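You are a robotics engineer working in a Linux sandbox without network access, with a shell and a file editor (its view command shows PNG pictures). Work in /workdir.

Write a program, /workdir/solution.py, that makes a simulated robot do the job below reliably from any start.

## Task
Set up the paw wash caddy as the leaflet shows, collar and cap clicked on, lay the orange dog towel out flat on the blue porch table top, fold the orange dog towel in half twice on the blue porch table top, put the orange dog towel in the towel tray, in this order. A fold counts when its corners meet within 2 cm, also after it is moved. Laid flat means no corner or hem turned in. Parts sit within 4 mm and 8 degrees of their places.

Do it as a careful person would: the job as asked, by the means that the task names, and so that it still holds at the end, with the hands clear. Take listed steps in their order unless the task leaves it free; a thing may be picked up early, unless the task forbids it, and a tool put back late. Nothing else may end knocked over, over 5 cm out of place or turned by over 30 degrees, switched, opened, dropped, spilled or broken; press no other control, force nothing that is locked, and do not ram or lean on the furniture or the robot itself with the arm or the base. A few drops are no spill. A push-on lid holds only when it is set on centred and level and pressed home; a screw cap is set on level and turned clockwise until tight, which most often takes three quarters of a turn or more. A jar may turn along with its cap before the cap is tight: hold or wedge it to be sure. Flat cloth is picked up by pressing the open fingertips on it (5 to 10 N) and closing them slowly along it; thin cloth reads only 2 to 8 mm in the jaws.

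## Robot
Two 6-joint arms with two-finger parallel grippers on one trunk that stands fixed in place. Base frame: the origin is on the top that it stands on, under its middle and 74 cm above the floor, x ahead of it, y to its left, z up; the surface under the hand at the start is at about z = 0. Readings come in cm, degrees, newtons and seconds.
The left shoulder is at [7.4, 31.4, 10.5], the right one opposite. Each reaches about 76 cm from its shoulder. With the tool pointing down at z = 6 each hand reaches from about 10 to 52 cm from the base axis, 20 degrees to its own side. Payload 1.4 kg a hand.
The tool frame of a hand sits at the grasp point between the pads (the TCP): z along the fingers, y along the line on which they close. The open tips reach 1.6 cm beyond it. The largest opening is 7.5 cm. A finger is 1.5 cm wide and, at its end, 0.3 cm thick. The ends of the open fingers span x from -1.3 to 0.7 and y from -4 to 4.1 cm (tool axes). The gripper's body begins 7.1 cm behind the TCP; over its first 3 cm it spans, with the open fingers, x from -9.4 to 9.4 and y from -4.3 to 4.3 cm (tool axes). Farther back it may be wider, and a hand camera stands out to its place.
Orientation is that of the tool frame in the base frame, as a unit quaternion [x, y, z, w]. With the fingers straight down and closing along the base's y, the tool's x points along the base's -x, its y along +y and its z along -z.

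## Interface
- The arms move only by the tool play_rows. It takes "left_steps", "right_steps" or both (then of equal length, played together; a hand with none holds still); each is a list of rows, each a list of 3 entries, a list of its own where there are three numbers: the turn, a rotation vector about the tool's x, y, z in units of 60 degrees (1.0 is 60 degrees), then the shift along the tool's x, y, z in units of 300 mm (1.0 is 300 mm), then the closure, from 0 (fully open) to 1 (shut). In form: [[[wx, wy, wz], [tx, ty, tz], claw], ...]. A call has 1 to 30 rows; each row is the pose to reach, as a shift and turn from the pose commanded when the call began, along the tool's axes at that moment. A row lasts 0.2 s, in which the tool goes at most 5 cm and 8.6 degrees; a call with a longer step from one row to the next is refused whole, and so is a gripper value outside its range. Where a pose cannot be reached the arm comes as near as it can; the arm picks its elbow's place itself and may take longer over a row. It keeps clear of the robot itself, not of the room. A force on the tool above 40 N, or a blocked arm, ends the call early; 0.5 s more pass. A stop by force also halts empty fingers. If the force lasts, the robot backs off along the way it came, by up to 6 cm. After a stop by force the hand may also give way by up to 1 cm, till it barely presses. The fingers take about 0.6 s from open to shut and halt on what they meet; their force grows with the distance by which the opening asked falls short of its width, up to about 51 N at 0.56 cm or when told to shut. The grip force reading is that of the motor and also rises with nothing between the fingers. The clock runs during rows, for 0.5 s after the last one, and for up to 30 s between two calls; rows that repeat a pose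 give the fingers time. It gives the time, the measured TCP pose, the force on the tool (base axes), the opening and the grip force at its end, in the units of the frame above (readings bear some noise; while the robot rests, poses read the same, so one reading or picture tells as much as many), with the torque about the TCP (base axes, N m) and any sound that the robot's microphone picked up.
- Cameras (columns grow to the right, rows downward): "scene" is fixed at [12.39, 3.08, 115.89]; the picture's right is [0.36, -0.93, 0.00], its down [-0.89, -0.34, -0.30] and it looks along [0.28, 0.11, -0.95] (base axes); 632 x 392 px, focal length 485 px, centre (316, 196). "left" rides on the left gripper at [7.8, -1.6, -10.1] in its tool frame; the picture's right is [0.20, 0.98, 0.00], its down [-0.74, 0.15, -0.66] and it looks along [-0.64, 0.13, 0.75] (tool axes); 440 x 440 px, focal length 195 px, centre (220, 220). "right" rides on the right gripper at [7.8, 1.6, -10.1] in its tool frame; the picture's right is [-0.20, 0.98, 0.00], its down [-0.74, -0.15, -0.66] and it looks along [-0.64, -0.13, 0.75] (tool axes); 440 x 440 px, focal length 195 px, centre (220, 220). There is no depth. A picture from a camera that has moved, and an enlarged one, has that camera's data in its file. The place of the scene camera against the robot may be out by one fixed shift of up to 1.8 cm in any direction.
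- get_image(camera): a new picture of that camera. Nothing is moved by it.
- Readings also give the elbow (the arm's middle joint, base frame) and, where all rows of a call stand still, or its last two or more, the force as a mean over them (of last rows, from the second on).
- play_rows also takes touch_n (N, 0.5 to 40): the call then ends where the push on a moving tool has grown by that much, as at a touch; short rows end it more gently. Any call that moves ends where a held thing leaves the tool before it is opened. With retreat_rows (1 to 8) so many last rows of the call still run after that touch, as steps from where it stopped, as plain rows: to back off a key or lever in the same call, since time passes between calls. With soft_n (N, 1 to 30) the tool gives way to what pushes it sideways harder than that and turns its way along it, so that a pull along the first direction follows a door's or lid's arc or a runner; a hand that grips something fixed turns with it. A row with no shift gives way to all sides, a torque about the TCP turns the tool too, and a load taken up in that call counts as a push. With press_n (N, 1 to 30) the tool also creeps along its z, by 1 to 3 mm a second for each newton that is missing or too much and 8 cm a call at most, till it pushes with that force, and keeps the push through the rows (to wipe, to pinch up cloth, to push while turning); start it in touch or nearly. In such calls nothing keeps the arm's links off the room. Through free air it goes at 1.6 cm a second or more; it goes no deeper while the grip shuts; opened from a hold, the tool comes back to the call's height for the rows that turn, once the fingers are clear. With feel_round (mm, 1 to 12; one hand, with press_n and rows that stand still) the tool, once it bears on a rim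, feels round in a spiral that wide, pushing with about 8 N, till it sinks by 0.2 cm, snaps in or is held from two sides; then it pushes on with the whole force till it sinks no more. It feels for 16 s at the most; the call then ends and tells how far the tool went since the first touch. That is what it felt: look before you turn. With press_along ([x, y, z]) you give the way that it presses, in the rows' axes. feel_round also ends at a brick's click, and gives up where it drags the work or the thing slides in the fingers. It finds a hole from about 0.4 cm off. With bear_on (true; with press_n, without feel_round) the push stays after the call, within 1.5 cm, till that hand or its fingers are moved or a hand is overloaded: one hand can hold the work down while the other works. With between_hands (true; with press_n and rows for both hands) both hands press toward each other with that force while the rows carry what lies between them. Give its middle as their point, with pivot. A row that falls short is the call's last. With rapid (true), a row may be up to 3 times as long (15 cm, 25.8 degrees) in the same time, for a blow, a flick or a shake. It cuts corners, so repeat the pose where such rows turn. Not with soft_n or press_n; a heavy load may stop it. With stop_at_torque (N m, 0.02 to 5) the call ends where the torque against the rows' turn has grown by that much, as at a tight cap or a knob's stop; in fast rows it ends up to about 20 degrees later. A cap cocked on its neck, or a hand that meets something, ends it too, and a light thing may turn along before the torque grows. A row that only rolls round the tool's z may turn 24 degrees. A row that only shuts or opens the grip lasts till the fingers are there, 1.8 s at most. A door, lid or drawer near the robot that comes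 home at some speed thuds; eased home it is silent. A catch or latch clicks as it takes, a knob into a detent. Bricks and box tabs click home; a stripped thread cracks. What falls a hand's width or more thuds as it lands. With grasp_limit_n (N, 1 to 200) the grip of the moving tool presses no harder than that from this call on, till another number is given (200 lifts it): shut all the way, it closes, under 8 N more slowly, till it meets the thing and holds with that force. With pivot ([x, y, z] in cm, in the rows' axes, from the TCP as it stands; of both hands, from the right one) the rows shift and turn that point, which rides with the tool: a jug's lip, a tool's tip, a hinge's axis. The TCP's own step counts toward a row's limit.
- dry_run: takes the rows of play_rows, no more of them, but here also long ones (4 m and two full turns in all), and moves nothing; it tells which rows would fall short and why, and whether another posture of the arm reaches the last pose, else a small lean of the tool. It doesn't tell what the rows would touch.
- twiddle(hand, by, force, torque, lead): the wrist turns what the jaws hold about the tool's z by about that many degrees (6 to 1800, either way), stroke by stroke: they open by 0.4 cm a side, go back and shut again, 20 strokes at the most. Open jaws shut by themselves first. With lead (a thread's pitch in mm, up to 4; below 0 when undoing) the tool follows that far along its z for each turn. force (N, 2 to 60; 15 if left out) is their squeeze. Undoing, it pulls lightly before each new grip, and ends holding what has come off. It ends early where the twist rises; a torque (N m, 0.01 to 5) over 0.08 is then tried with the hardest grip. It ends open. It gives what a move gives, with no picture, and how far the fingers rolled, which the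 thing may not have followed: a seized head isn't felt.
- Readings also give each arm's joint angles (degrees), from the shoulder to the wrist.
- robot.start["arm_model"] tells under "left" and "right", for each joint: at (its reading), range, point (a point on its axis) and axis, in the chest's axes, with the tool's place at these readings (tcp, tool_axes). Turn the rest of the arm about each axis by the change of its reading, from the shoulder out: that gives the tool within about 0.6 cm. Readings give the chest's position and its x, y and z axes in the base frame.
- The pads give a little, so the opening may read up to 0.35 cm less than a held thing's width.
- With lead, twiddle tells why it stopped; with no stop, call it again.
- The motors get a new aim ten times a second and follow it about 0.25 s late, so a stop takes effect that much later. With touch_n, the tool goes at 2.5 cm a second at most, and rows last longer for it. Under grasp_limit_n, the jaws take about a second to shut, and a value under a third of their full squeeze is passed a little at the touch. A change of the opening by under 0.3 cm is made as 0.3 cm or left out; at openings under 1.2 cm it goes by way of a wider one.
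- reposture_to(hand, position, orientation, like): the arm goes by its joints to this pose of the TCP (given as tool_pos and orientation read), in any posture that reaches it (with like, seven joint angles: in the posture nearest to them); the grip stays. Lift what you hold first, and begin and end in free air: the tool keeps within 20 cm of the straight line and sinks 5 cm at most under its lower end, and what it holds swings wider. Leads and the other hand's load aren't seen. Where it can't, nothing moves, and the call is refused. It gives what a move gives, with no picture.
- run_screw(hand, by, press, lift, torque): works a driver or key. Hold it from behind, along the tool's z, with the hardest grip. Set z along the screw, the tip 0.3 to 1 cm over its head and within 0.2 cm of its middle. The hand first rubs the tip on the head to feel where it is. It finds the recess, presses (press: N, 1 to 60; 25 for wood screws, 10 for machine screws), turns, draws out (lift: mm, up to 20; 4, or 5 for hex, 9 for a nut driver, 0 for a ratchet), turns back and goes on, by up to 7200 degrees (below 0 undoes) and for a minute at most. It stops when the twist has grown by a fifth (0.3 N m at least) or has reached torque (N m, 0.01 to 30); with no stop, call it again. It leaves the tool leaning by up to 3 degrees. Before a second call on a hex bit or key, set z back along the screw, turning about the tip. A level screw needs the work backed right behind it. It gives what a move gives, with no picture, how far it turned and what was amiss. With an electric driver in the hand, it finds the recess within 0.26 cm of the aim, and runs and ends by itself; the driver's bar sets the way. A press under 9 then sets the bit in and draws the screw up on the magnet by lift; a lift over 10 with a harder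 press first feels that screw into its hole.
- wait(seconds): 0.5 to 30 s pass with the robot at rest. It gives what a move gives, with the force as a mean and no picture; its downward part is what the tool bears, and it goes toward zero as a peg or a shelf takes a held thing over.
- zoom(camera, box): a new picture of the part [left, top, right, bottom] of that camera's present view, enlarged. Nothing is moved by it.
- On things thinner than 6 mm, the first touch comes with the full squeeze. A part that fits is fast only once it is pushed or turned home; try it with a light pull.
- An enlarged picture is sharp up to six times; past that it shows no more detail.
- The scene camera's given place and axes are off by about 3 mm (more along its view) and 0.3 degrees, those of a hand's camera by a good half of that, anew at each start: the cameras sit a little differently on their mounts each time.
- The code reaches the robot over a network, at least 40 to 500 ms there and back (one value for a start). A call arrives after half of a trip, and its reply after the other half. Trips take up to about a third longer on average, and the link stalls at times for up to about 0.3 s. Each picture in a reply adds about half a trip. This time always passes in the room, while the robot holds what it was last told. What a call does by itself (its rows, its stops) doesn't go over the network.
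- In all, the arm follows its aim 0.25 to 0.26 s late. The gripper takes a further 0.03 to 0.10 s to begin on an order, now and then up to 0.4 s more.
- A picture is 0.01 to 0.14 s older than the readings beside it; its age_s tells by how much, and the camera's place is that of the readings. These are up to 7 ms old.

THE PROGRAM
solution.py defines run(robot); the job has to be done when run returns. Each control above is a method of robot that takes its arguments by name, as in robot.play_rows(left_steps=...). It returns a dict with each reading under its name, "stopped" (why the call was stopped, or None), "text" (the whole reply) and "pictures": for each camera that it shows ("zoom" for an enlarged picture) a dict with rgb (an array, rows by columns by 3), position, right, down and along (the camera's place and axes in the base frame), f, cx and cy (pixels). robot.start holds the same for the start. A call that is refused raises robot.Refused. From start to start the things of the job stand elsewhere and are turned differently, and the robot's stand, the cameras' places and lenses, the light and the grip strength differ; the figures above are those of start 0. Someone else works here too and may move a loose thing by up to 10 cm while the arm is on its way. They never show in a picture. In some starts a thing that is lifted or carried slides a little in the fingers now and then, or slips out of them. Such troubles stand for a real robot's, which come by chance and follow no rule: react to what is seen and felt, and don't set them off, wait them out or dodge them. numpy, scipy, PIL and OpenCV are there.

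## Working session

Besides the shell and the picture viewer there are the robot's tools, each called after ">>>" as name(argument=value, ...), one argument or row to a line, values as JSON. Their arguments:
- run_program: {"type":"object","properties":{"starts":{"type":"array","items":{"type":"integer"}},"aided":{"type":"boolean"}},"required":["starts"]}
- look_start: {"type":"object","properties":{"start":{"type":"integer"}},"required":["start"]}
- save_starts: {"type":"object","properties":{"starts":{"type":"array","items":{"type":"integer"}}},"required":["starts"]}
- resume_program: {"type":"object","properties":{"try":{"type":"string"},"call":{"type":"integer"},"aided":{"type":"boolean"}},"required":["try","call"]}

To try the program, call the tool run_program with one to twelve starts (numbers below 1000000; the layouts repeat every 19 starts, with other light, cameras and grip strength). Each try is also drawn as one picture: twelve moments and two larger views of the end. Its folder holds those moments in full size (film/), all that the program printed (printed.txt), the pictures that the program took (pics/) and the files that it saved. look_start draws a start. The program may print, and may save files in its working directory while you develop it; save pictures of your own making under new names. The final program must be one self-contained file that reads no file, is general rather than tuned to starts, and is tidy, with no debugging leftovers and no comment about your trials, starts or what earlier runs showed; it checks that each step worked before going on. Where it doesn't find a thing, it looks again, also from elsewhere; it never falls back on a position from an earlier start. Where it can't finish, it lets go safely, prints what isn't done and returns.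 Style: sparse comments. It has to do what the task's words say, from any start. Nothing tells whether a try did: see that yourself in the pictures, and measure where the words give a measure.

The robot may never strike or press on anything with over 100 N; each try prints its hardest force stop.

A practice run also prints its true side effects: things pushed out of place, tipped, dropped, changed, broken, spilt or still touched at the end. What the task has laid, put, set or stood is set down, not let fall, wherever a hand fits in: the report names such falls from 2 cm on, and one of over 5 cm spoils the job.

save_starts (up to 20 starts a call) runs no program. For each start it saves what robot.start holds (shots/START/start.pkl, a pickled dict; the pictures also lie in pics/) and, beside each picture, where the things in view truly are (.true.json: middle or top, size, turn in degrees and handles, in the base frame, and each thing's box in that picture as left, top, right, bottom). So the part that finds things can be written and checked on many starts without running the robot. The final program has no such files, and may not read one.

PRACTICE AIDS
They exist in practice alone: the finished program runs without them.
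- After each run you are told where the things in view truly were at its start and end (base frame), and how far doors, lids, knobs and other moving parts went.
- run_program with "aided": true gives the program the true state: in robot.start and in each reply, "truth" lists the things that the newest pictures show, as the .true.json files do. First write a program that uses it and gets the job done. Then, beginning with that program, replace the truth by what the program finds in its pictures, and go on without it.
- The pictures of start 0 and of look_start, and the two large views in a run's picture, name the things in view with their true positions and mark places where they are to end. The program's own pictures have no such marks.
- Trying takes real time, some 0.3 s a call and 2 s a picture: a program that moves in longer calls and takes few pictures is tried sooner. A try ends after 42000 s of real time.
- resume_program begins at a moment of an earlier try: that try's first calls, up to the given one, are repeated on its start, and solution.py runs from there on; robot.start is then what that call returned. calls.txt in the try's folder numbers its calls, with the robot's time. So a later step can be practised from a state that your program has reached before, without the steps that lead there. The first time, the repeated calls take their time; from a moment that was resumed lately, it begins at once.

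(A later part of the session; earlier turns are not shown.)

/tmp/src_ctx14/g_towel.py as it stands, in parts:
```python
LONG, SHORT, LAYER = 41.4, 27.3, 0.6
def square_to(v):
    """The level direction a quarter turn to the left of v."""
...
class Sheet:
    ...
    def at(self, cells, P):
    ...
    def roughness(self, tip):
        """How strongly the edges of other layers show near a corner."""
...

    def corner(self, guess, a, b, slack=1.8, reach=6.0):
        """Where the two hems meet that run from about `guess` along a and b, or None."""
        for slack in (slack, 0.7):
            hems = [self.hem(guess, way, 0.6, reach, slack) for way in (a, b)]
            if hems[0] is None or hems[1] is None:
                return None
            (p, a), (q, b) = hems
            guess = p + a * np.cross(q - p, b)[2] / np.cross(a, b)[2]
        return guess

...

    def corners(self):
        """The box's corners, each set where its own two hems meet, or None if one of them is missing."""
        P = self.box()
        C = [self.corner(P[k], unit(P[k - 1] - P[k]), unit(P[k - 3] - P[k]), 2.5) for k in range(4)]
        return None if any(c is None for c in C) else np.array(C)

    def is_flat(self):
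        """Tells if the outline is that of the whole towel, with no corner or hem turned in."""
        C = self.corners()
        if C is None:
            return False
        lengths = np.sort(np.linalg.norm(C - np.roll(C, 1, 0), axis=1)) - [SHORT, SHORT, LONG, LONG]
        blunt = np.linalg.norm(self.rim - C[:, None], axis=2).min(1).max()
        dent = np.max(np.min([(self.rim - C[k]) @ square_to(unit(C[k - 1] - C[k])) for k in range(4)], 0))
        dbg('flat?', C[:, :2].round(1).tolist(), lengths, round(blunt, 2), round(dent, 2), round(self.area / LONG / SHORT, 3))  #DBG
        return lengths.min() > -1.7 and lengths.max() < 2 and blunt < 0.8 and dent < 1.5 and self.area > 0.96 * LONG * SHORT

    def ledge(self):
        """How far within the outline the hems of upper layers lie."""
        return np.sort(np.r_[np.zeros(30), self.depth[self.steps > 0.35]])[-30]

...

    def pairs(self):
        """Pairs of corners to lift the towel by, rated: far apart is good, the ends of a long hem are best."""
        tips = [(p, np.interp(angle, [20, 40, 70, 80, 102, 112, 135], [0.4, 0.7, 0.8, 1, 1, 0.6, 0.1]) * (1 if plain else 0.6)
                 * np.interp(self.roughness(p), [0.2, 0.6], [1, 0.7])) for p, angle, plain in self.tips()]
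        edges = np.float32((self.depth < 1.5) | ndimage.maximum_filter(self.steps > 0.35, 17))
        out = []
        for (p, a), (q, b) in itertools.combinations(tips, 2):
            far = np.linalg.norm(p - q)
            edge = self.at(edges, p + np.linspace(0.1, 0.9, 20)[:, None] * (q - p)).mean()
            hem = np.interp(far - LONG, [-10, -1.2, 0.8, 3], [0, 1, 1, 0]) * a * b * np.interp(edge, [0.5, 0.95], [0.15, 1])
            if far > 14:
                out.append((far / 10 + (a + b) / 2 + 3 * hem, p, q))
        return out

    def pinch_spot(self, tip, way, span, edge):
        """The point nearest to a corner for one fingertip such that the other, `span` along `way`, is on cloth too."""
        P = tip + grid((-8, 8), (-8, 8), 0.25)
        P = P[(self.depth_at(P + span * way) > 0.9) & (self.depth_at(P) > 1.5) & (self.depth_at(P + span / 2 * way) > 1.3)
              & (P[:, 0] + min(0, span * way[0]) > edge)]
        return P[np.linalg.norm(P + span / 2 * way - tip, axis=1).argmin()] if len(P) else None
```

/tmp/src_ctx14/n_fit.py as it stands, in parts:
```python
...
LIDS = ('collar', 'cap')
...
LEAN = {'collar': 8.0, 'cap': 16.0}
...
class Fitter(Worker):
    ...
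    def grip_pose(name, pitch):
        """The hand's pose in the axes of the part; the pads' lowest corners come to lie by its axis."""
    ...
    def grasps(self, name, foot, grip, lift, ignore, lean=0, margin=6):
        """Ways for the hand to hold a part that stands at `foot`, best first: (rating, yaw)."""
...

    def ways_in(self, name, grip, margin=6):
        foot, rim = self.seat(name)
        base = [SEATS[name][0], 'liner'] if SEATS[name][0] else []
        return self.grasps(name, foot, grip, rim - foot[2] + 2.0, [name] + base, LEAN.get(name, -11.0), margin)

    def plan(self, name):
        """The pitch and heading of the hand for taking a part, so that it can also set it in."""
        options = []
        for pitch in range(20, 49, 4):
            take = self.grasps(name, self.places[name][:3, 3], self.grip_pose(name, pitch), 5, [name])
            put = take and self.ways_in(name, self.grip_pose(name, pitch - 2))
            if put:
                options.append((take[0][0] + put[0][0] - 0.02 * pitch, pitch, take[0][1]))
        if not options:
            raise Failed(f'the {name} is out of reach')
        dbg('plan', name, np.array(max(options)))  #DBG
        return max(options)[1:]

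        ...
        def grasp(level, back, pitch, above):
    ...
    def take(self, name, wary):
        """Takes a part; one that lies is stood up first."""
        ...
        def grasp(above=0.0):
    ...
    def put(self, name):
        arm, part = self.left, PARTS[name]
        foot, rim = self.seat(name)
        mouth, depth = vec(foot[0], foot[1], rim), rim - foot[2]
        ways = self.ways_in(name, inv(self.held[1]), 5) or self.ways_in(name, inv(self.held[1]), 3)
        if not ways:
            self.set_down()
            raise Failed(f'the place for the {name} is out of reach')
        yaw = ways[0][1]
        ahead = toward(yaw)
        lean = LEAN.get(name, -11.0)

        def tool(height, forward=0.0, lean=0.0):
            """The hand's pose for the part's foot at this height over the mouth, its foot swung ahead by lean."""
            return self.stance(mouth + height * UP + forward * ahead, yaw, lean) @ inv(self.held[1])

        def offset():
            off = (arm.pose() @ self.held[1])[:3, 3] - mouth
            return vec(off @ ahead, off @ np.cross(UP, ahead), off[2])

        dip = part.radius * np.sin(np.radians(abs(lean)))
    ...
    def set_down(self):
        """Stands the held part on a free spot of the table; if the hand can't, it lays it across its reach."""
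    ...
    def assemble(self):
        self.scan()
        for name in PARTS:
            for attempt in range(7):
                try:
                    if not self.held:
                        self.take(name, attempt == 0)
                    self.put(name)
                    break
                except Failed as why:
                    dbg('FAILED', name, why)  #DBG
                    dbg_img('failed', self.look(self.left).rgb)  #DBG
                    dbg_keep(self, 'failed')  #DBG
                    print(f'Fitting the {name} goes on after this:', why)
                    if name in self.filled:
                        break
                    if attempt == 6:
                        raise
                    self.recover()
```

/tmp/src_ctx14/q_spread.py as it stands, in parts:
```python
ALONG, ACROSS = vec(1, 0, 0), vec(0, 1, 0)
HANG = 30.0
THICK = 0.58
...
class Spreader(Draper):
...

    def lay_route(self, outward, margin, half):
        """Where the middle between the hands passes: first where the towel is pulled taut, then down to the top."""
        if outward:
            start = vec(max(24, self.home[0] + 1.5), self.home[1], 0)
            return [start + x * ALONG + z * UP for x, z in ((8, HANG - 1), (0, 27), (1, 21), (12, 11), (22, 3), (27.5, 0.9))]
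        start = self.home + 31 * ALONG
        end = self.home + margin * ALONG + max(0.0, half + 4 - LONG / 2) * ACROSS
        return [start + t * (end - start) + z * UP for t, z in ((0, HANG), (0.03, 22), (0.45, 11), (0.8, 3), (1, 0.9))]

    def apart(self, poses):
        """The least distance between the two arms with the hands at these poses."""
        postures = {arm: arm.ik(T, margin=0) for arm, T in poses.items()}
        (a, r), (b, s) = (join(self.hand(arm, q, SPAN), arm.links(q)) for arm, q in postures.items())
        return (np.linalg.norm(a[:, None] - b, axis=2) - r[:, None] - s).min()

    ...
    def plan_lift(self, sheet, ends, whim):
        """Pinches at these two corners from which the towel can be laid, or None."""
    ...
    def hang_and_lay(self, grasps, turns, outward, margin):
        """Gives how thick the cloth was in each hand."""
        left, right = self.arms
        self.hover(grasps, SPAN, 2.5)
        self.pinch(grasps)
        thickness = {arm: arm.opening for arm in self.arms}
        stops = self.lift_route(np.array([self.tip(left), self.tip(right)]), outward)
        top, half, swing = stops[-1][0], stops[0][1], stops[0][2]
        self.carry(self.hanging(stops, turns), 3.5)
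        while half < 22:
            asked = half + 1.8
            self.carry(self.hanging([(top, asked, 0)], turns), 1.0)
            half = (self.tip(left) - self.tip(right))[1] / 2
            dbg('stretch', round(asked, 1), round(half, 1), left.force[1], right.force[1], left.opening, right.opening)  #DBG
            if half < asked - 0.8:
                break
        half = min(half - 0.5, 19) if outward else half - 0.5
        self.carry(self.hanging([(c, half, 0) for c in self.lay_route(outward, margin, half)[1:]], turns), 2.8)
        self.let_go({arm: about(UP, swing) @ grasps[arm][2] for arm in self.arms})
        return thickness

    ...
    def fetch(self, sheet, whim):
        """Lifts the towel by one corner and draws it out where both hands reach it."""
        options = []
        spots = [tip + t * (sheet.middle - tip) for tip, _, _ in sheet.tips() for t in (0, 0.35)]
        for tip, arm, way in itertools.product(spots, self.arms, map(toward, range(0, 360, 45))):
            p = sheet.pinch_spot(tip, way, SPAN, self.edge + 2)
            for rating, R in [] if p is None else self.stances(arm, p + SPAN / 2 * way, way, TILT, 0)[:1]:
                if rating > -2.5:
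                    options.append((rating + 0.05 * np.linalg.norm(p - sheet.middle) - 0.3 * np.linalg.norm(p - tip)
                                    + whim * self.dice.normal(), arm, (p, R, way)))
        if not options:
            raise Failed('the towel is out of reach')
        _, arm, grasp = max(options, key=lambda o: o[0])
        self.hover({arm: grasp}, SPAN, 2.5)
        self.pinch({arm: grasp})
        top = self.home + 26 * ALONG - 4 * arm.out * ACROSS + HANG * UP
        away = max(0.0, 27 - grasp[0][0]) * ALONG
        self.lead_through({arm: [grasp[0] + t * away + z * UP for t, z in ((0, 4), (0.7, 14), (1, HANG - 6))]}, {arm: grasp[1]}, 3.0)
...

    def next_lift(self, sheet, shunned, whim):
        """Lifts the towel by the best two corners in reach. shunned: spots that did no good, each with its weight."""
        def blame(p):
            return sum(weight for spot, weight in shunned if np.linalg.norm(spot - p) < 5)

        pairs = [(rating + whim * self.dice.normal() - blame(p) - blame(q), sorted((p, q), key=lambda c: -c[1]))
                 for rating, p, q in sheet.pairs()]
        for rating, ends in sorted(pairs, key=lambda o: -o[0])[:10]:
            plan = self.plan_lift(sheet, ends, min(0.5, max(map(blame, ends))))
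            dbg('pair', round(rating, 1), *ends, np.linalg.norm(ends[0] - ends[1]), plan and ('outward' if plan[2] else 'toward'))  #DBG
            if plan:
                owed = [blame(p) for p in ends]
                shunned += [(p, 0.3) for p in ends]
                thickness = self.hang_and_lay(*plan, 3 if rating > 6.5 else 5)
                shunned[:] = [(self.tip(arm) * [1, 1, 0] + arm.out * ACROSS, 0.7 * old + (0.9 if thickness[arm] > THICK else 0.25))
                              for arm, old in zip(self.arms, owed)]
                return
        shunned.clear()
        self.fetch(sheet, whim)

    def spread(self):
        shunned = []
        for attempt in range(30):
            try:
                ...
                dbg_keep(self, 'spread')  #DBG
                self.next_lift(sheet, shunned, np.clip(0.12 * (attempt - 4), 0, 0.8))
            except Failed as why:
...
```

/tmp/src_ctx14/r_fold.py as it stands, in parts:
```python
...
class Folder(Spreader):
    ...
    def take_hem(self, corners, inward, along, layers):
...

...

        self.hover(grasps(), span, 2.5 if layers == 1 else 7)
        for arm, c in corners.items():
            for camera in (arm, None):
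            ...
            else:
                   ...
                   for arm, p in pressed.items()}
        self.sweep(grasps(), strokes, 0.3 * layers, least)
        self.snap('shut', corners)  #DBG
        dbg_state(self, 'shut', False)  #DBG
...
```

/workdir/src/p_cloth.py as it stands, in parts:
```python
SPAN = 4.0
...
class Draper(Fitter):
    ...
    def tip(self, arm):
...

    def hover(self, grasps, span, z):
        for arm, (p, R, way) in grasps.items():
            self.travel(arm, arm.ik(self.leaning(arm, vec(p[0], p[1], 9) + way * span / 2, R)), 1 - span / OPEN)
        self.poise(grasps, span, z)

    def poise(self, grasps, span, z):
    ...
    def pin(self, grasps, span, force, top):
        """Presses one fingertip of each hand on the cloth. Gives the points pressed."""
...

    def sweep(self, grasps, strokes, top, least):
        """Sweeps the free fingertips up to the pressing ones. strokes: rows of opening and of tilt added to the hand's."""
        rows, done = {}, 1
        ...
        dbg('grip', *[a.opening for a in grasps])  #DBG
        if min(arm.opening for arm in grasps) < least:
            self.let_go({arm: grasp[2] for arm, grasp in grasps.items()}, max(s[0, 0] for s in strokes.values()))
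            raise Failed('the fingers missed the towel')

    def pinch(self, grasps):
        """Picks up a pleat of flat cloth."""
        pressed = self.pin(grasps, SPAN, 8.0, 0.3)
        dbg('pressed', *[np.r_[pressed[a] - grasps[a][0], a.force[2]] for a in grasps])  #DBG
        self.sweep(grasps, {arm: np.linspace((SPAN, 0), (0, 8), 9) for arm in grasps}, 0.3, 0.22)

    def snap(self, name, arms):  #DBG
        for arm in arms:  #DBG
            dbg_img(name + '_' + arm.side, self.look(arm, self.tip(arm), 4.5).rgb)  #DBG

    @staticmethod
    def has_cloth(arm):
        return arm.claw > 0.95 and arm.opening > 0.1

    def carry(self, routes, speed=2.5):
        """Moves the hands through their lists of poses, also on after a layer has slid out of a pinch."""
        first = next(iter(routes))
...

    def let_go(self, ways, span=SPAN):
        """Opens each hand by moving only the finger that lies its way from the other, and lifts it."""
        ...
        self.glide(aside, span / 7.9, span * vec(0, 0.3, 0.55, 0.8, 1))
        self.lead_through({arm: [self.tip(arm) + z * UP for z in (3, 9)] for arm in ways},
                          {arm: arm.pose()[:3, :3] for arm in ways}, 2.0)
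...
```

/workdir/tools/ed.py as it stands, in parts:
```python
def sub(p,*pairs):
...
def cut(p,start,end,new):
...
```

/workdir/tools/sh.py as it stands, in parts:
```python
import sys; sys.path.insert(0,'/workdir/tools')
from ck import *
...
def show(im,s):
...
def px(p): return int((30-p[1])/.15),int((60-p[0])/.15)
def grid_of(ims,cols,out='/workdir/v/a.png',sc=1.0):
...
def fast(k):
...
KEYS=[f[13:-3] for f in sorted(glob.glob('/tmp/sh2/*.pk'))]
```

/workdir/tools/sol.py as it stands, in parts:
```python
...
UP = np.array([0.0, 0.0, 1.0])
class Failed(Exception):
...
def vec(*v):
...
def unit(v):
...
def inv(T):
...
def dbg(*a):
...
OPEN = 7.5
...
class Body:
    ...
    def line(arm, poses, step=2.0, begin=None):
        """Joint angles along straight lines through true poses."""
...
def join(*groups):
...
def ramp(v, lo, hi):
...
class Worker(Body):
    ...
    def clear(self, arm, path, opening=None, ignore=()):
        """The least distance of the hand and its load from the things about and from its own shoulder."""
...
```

View /workdir/v/a.png

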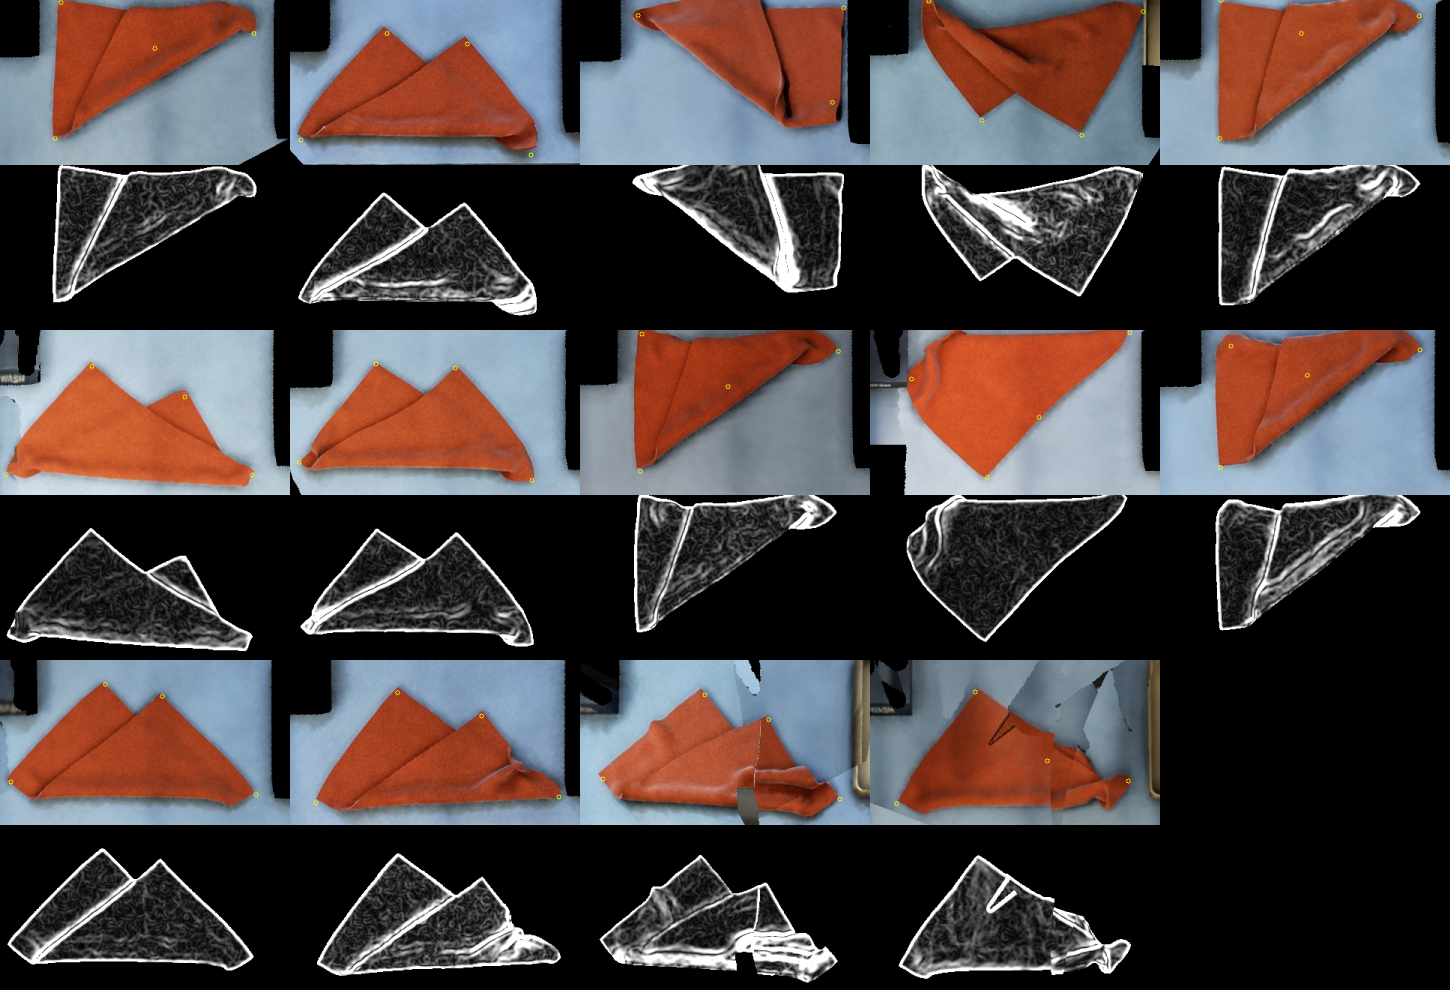

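```bash
cd /workdir && cat > /tmp/e2.py <<'E'
import sys; sys.path.insert(0,'/workdir/tools')
from ed import *
cut('g_towel.py','    def pairs(self):','    def pinch_spot','''    def pairs(self):
        """Pairs of corners to lift the towel by, rated: far apart is good, the ends of a hem that lies on top are best."""
        tips = [(p, np.interp(angle, [20, 40, 70, 80, 102, 112, 135], [0.5, 0.75, 0.85, 1, 1, 0.7, 0.2]) * (1 if plain else 0.7)
                 * np.interp(self.roughness(p), [0.2, 0.6], [1, 0.8])) for p, angle, plain in self.tips()]
        edges = np.float32(ndimage.maximum_filter((self.depth > 0) & ((self.depth < 0.3) | (self.steps > 0.22)), 9))
        t = np.linspace(0.1, 0.9, 24)
        bends = np.array(list(itertools.product(*[(-3, -1.5, 0, 1.5, 3)] * 2, (-6, 0, 6)))) @ [1 - t, t, t * (1 - t)]
        heaped = np.interp(self.area / LONG / SHORT, [0.4, 0.55], [1, 0.4])
        out = []
        for (p, a), (q, b) in itertools.combinations(tips, 2):
            far = np.linalg.norm(p - q)
            if far > 14:
                seam = self.at(edges, p + t[:, None] * (q - p) + bends[..., None] * square_to(unit(q - p))).mean(1).max()
                hem = np.interp(far, [20, 26, 30, 37, 42.5, 44.5], [0, 0.4, 0.45, 1, 1, 0]) * ramp(seam, 0.65, 0.95) * a * b
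                out.append((heaped * far / 10 + (a + b) / 2 + 3 * hem, p, q))
        return out

''')
cut('g_towel.py',"        lengths = np.sort(np.linalg.norm(C - np.roll(C, 1, 0), axis=1)) - [SHORT","    def ledge",'''        lengths = np.sort(np.linalg.norm(C - np.roll(C, 1, 0), axis=1)) - [SHORT, SHORT, LONG, LONG]
        wide = [self.corner(C[k], unit(C[k - 1] - C[k]), unit(C[k - 3] - C[k]), 2.5, 12) for k in range(4)]
        blunt, bent = (max(9 if c is None else np.linalg.norm(self.rim - c, axis=1).min() for c in P) for P in (C, wide))
        dent = np.sort(np.min([(self.rim - C[k]) @ square_to(unit(C[k - 1] - C[k])) for k in range(4)], 0))[-80]
        dbg('flat?', C[:, :2].round(1).tolist(), lengths, round(blunt, 2), round(bent, 2), round(dent, 2), round(self.area / LONG / SHORT, 3))  #DBG
        return ((lengths > [-1.6, -1.1, -2.6, -0.9]).all() and lengths.max() < 2 and blunt < 0.8 and bent < 1.25 and dent < 1.3
                and self.area > 0.96 * LONG * SHORT)

''')
E
python3 /tmp/e2.py && python3 tools/build.py lib && cat > /tmp/t9.py <<'E'
import sys; sys.path.insert(0,'/workdir/tools')
from sh import *
import collections
T=collections.Counter(); ims=collections.defaultdict(list); F=collections.Counter()
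def kind(c,p,q):
    ids=[]
    for e in(p,q):
        d=np.linalg.norm(c[:,:2]-e[:2],axis=1); ids.append(int(d.argmin()) if d.min()<4.5 else -1)
    s=set(ids)
    return 'none' if s=={-1} else 'one' if -1 in s or len(s)==1 else 'diag' if abs(ids[0]-ids[1])==2 else 'short' if s in({0,1},{2,3}) else 'long'
for k in KEYS:
    s,c,op,im=fast(k)
    if op>0.86:
        C=s.corners()
        if C is not None:
            d=np.array([min(c[:,:2]-p[:2],key=np.linalg.norm) for p in C]); d-=np.median(d,0); e=np.linalg.norm(d,axis=1).max()
            good=bool(e<0.8 and op>0.955); f=bool(s.is_flat()); F[good,f]+=1
            if good!=f: print(k,good,f,round(e,1),op)
    P=sorted(s.pairs(),key=lambda o:-o[0])
    if not P: continue
    b=0 if op<.4 else 1 if op<.7 else 2 if op<.88 else 3
    T[b,kind(c,*P[0][1:])]+=1
    im=show(im,s)
    for (r,p,q),col in zip(P[:2],((0,255,255),(255,255,255))): cv2.line(im,px(p),px(q),col,2 if col[0]==0 else 1)
    for p in c: cv2.circle(im,px(p),4,(255,255,0),2)
    cv2.putText(im,k[9:]+' '+' '.join(f'{o[0]:.1f}' for o in P[:2]),(3,290),0,.7,(255,255,255),2); ims[b].append(im)
print(F); print(sorted(T.items()))
pickle.dump(dict(ims),open('/tmp/ims.pk','wb'))
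grid_of(ims[1][::max(1,len(ims[1])//42)][:42],7,sc=0.55)
E
cd /tmp && python3 /tmp/t9.py
```

```text
2750 lines
134_start118_0889 False True 2.3 0.97
Counter({(True, True): 49, (False, False): 22, (False, True): 1})
[((0, 'diag'), 17), ((0, 'long'), 7), ((0, 'none'), 17), ((0, 'one'), 47), ((0, 'short'), 3), ((1, 'diag'), 18), ((1, 'long'), 117), ((1, 'none'), 5), ((1, 'one'), 28), ((1, 'short'), 2), ((2, 'long'), 47), ((2, 'one'), 1), ((3, 'long'), 86)]
```

View /workdir/v/a.png

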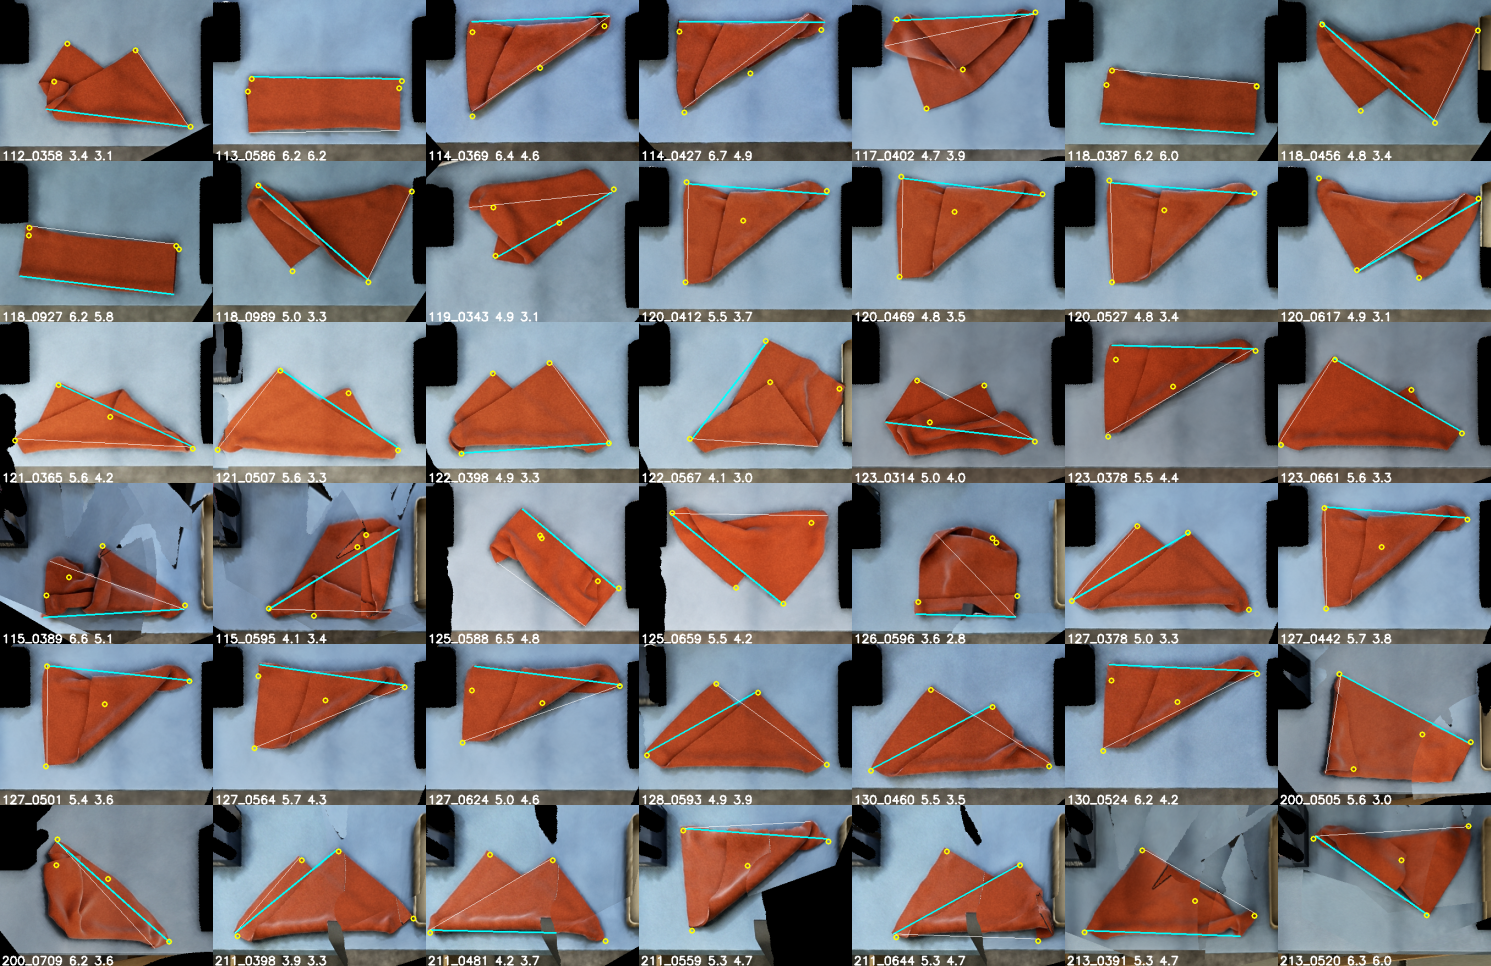

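```bash
cd /workdir && cat > /tmp/e3.py <<'E'
import sys; sys.path.insert(0,'/workdir/tools')
from ed import *
sub('g_towel.py',
("def corner(self, guess, a, b, slack=1.8, reach=6.0):","def corner(self, guess, a, b, slack=1.8, part=(0.6, 6.0)):"),
("self.hem(guess, way, 0.6, reach, slack)","self.hem(guess, way, *part, slack)"),
("""        wide = [self.corner(C[k], unit(C[k - 1] - C[k]), unit(C[k - 3] - C[k]), 2.5, 12) for k in range(4)]
        blunt, bent = (max(9 if c is None else np.linalg.norm(self.rim - c, axis=1).min() for c in P) for P in (C, wide))
""","""        blunt, bent = (9 if P is None else np.linalg.norm(self.rim - P[:, None], axis=2).min(1).max() for P in (C, self.corners((4, 11))))
"""),
("bent < 1.25","bent < 1.45"),
("    def corners(self):","    def corners(self, part=(0.6, 6.0)):"),
("unit(P[k - 3] - P[k]), 2.5) for k in range(4)]","unit(P[k - 3] - P[k]), 2.5, part) for k in range(4)]"))
sub('p_cloth.py',
('''    def sweep(self, grasps, strokes, top, least):
        """Sweeps the free fingertips up to the pressing ones. strokes: rows of opening and of tilt added to the hand's."""''',
'''    def sweep(self, grasps, strokes, top):
        """Sweeps the free fingertips up to the pressing ones. strokes: rows of opening and of tilt added to the hand's."""'''),
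("""        if min(arm.opening for arm in grasps) < least:
            self.let_go({arm: grasp[2] for arm, grasp in grasps.items()}, max(s[0, 0] for s in strokes.values()))
            raise Failed('the fingers missed the towel')
""",""))
cut('p_cloth.py','    def pinch(self, grasps):','    def snap','''    def pinch(self, grasps):
        """Picks up a pleat of flat cloth; a hand that misses tries again a little farther in."""
        todo = grasps
        for force, dip in ((8, 8), (13, 4), (13, 12)):
            self.poise(todo, SPAN, 2.5)
            pressed = self.pin(todo, SPAN, force, 0.3)
            dbg('pressed', *[np.r_[pressed[a] - todo[a][0], a.force[2]] for a in todo])  #DBG
            self.sweep(todo, {arm: np.linspace((SPAN, 0), (0, dip), 9) for arm in todo}, 0.3)
            todo = {arm: (p - 0.7 * way, R, way) for arm, (p, R, way) in todo.items() if arm.opening < 0.22}
            if not todo:
                return
            self.let_go({arm: grasp[2] for arm, grasp in todo.items()}, SPAN, (2.5,))
        self.let_go({arm: grasp[2] for arm, grasp in grasps.items()})
        raise Failed('the fingers missed the towel')

''')
sub('p_cloth.py',
("""    def hover(self, grasps, span, z):""","""    def hover(self, grasps, span):"""),
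("""1 - span / OPEN)
        self.poise(grasps, span, z)
""","""1 - span / OPEN)
"""),
("def let_go(self, ways, span=SPAN):","def let_go(self, ways, span=SPAN, heights=(3, 9)):"),
("[self.tip(arm) + z * UP for z in (3, 9)] for arm in ways}","[self.tip(arm) + z * UP for z in heights] for arm in ways}"))
sub('r_fold.py',
("""        self.hover(grasps(), span, 2.5 if layers == 1 else 7)
""","""        self.hover(grasps(), span)
        self.poise(grasps(), span, 2.5 if layers == 1 else 7)
"""),
("""        self.sweep(grasps(), strokes, 0.3 * layers, least)
""","""        self.sweep(grasps(), strokes, 0.3 * layers)
        if min(arm.opening for arm in corners) < least:
            self.let_go({arm: -way for arm, way in ways.items()}, span)
            raise Failed('the fingers missed the hem')
"""))
sub('q_spread.py',
("self.hover(grasps, SPAN, 2.5)","self.hover(grasps, SPAN)"),
("self.hover({arm: grasp}, SPAN, 2.5)","self.hover({arm: grasp}, SPAN)"))
cut('q_spread.py','    def lay_route','    def apart','''    def lay_route(self, outward, margin, half):
        """Where the middle between the hands passes: first where the towel is pulled taut, then aslant down to the top."""
        if outward:
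            start, end = (vec(x, self.home[1], 0) for x in (max(21.0, self.home[0] - 1), max(51.5, self.home[0] + 29)))
        else:
            start, end = self.home + 31 * ALONG, self.home + margin * ALONG + max(0.0, half + 4 - LONG / 2) * ACROSS
        steps = (0.33 * outward, HANG - outward), (0, 27.5), (0.16, 22.5), (0.53, 11), (0.83, 3), (1, 0.9)
        return [start + t * (end - start) + z * UP for t, z in steps]

''')
cut('q_spread.py','    def next_lift','    def spread','''    def next_lift(self, sheet, shunned, whim):
        """Lifts the towel by the best two corners in reach. shunned: spots that did no good, each with its weight."""
        def blame(p):
            return sum(weight for spot, weight in shunned if np.linalg.norm(spot - p) < 6.5)

        again = np.interp(sheet.area / LONG / SHORT, [0.65, 0.8], [3, 0.5])
        pairs = [(rating + whim * self.dice.normal() - blame(p) - blame(q) - again * (blame(p) * blame(q) > 0),
                  sorted((p, q), key=lambda c: -c[1])) for rating, p, q in sheet.pairs()]
        for rating, ends in sorted(pairs, key=lambda o: -o[0])[:10]:
            plan = self.plan_lift(sheet, ends, min(0.5, max(map(blame, ends))))
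            dbg('pair', round(rating, 1), *ends, np.linalg.norm(ends[0] - ends[1]), plan and ('outward' if plan[2] else 'toward'))  #DBG
            if plan:
                owed = [blame(p) for p in ends]
                shunned += [(p, 0.3) for p in ends]
                thickness = self.hang_and_lay(*plan, 3 if rating > 4 and sheet.area > LONG * SHORT / 2 else 5)
                shunned[:] = [(self.tip(arm) * [1, 1, 0] + arm.out * ACROSS, 0.7 * old + (0.6 if thickness[arm] > THICK else 0.15))
                              for arm, old in zip(self.arms, owed)]
                return
        shunned.clear()
        self.fetch(sheet, whim)

''')
sub('q_spread.py',("for attempt in range(30):","for attempt in range(50):"),("np.clip(0.12 * (attempt - 4), 0, 0.8)","np.clip(0.08 * (attempt - 4), 0, 0.7)"))
sub('n_fit.py',
("""    def ways_in(self, name, grip, margin=6):""","""    def ways_in(self, name, grip, lean, margin=6):"""),
("[name] + base, LEAN.get(name, -11.0), margin)","[name] + base, lean, margin)"),
("self.ways_in(name, self.grip_pose(name, pitch - 2))","self.ways_in(name, self.grip_pose(name, pitch - 2), LEAN.get(name, -11.0))"),
("""        ways = self.ways_in(name, inv(self.held[1]), 5) or self.ways_in(name, inv(self.held[1]), 3)
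        if not ways:
            self.set_down()
""","""        for less, margin in ((0, 8), (2, 8), (4, 8), (6, 5), (8, 3)):
            lean = LEAN.get(name, less - 11.0)
            ways = self.ways_in(name, inv(self.held[1]), lean, min(margin, 5) if name in LIDS else margin)
            if ways:
                break
        else:
            self.set_down()
"""),
("""        lean = LEAN.get(name, -11.0)

""","""
"""),
("""                    if not self.held:
                        self.take(name, attempt == 0)
""","""                    if self.held and attempt % 3 == 2:
                        self.set_down()
                    if not self.held:
                        self.take(name, attempt == 0)
"""))
E
python3 /tmp/e3.py && python3 tools/build.py lib && cd /tmp && python3 /tmp/t9.py; cd /workdir; python3 tools/modes.py 136; grep -h PARAMS runs/136*/log.txt | cut -d'{' -f2 | tr -d "'"; grep -E "verdict|true\?" runs/136*/log.txt | cut -c10-150
```

```text
2764 lines
Counter({(True, True): 49, (False, False): 23})
[((0, 'diag'), 17), ((0, 'long'), 7), ((0, 'none'), 17), ((0, 'one'), 47), ((0, 'short'), 3), ((1, 'diag'), 18), ((1, 'long'), 117), ((1, 'none'), 5), ((1, 'one'), 28), ((1, 'short'), 2), ((2, 'long'), 47), ((2, 'one'), 1), ((3, 'long'), 86)]
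136_115  696 H AB(+0.4,-2.2,+1.6) DC(-0.3,-0.5,+0.7) | Q AB(-0.1,-0.4) DC(-0.3,-0.5) BC(-0.4,+0.5) 1.00 | T AB(-1.2,-0.6) DC(+0.2,-0.7) BC(+1.4,+0.2) 1.50
136_125  435 H AB(+0.4,-1.9,+1.3) DC(-0.6,-0.3,+2.2) | Q AB(+0.4,+0.3) DC(+0.2,-0.5) BC(+0.2,-1.2) 1.22
136_125  755 H AB(+0.1,-1.9,+0.5) DC(+0.0,-0.4,+0.9) | Q AB(-0.7,-0.6) DC(+0.0,-0.3) BC(+0.9,-0.2) 0.92
136_126  523 H AB(+1.2,-2.5,+1.0) DC(+0.0,-1.0,+0.6) | Q AB(+1.2,+0.0) DC(-0.3,-0.9) BC(+0.1,+0.0) 1.84
136_126  672 H AB(+0.9,-2.3,+0.8) DC(+0.3,-0.6,+1.0) | Q AB(+1.5,+0.1) DC(+0.3,-0.6) BC(-1.0,-0.4) 1.50
136_128  446 H AB(+0.5,-2.1,+1.0) DC(+0.0,-0.2,+1.1) | Q AB(-0.2,-0.3) DC(-0.1,-0.2) BC(+1.0,+1.2) 1.78
136_131  667 H AB(+2.5,-1.6,+0.5) DC(+0.4,-1.2,+0.7) | Q AB(+1.5,-1.0) DC(+0.5,-0.8) BC(-1.6,+0.0) 2.25
136_200  442 H AB(+1.8,-2.1,+2.2) DC(-1.6,-1.1,+0.8) | Q AB(+7.6,-21.4) DC(-1.0,-0.4) BC(-9.3,+21.2) 23.15
136_200  566 H AB(+0.0,-1.5,+0.6) DC(-0.1,-0.1,+1.0) | Q AB(-0.9,-1.7) DC(-0.1,-0.1) BC(+1.1,+1.3) 1.92 | T AB(-1.1,-1.3) DC(+0.2,-0.4) BC(+2.2,+0.5) 2.26
shl: 1.82, shr: 0.58, skl: 0.59, skr: 0.68, f1: 12.66, d1: 2.67, d2: 3.13, in2: 4.47, back: 20.68, d4: 6.06, tt: 15.85, stow: True}
shl: 1.08, shr: 0.71, skl: 0.14, skr: 1.31, f1: 13.76, d1: 2.91, d2: 3.34, in2: 4.85, back: 32.68, d4: 5.76, tt: 21.5, stow: False}
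shl: 1.18, shr: 0.71, skl: 0.02, skr: 1.09, f1: 10.14, d1: 2.95, d2: 3.48, in2: 4.25, back: 29.88, d4: 6.12, tt: 26.87, stow: False}
shl: 1.51, shr: 1.39, skl: 1.28, skr: 0.68, f1: 15.48, d1: 2.91, d2: 3.12, in2: 5.88, back: 30.25, d4: 5.73, tt: 10.95, stow: False}
shl: 1.58, shr: 1.05, skl: 0.25, skr: 0.72, f1: 14.69, d1: 2.86, d2: 3.04, in2: 5.44, back: 36.16, d4: 5.19, tt: 3.76, stow: False}
shl: 1.43, shr: 0.55, skl: 0.72, skr: 1.35, f1: 9.55, d1: 2.9, d2: 3.64, in2: 3.88, back: 16.55, d4: 5.57, tt: 26.1, stow: False}
shl: 1.18, shr: 1.37, skl: 0.7, skr: 1.33, f1: 13.66, d1: 2.92, d2: 3.68, in2: 5.03, back: 21.29, d4: 5.47, tt: 17.69, stow: False}
shl: 1.51, shr: 1.33, skl: 0.29, skr: 0.99, f1: 14.91, d1: 2.79, d2: 3.57, in2: 4.98, back: 30.83, d4: 6.27, tt: 29.49, stow: True}
shl: 1.0, shr: 0.43, skl: 0.12, skr: 0.85, f1: 13.7, d1: 2.61, d2: 3.22, in2: 4.32, back: 33.6, d4: 5.15, tt: 13.74, stow: True}
start115/log.txt:[696 t=1446 r=4139] true? 2 [ 1.34 -0.52] [ 0.08 -0.54] beyond 1.44 ledge 5.4
start115/log.txt:[696 t=1446 r=4139] verdict False
start115/log.txt:[735 t=1525 r=4408] true? 4 [0.23 0.85] beyond 0.88 ledge 1.65
start115/log.txt:[735 t=1525 r=4408] verdict True
start115/log.txt:[766 t=1596 r=4625] verdict True
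start125/log.txt:[435 t=642 r=1615] true? 2 [-0.27 -0.18] [ 1.68 -0.54] beyond 1.76 ledge 1.65
start125/log.txt:[435 t=642 r=1615] verdict True
start125/log.txt:[466 t=688 r=1810] true? 4 [-0.11 -1.05] beyond 1.06 ledge 0.87
start125/log.txt:[466 t=688 r=1810] verdict True
start125/log.txt:[755 t=1364 r=4349] true? 2 [ 0.61 -0.29] [0.83 0.26] beyond 0.87 ledge 1.71
start125/log.txt:[755 t=1364 r=4349] verdict True
start125/log.txt:[787 t=1410 r=4509] true? 4 [ 0.92 -0.28] beyond 0.97 ledge 1.2
start125/log.txt:[787 t=1410 r=4509] verdict True
start126/log.txt:[523 t=967 r=2838] true? 2 [ 2.12 -0.4 ] [ 0.63 -0.61] beyond 2.16 ledge 4.2
start126/log.txt:[523 t=967 r=2838] verdict False
start126/log.txt:[554 t=1016 r=3027] true? 4 [0.65 0.25] beyond 0.69 ledge 3.75
start126/log.txt:[554 t=1016 r=3027] verdict True
start126/log.txt:[672 t=1304 r=3995] true? 2 [ 0.9  -0.57] [ 1.04 -0.34] beyond 1.1 ledge 1.65
start126/log.txt:[672 t=1304 r=3995] verdict True
start126/log.txt:[703 t=1354 r=4167] true? 4 [-0.19 -0.01] beyond 0.19 ledge 1.2
start126/log.txt:[703 t=1354 r=4167] verdict True
start128/log.txt:[446 t=641 r=1609] true? 2 [ 0.6  -0.22] [0.85 0.17] beyond 0.87 ledge 2.25
start128/log.txt:[446 t=641 r=1609] verdict True
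start128/log.txt:[477 t=687 r=1810] true? 4 [ 1.48 -0.13] beyond 1.48 ledge 1.5
start128/log.txt:[477 t=687 r=1810] verdict True
start131/log.txt:[667 t=1411 r=3756] true? 2 [ 1.8  -1.68] [ 1.34 -1.15] beyond 2.47 ledge 4.8
start131/log.txt:[667 t=1411 r=3756] verdict False
start131/log.txt:[698 t=1462 r=3950] true? 4 [-0.02  0.06] beyond 0.06 ledge 2.1
start131/log.txt:[698 t=1462 r=3950] verdict True
start200/log.txt:[442 t=664 r=1710] true? 2 [-0.18  0.26] [ 1.05 -0.52] beyond 1.17 ledge 1.5
start200/log.txt:[442 t=664 r=1710] verdict True
start200/log.txt:[476 t=726 r=1942] verdict False
start200/log.txt:[566 t=898 r=2596] true? 2 [ 0.35 -0.44] [0.24 0.49] beyond 0.56 ledge 2.1
start200/log.txt:[566 t=898 r=2596] verdict True
start200/log.txt:[599 t=961 r=2848] true? 4 [1.12 0.07] beyond 1.12 ledge 4.11
start200/log.txt:[599 t=961 r=2848] verdict True
start200/log.txt:[630 t=1019 r=3098] verdict True
```

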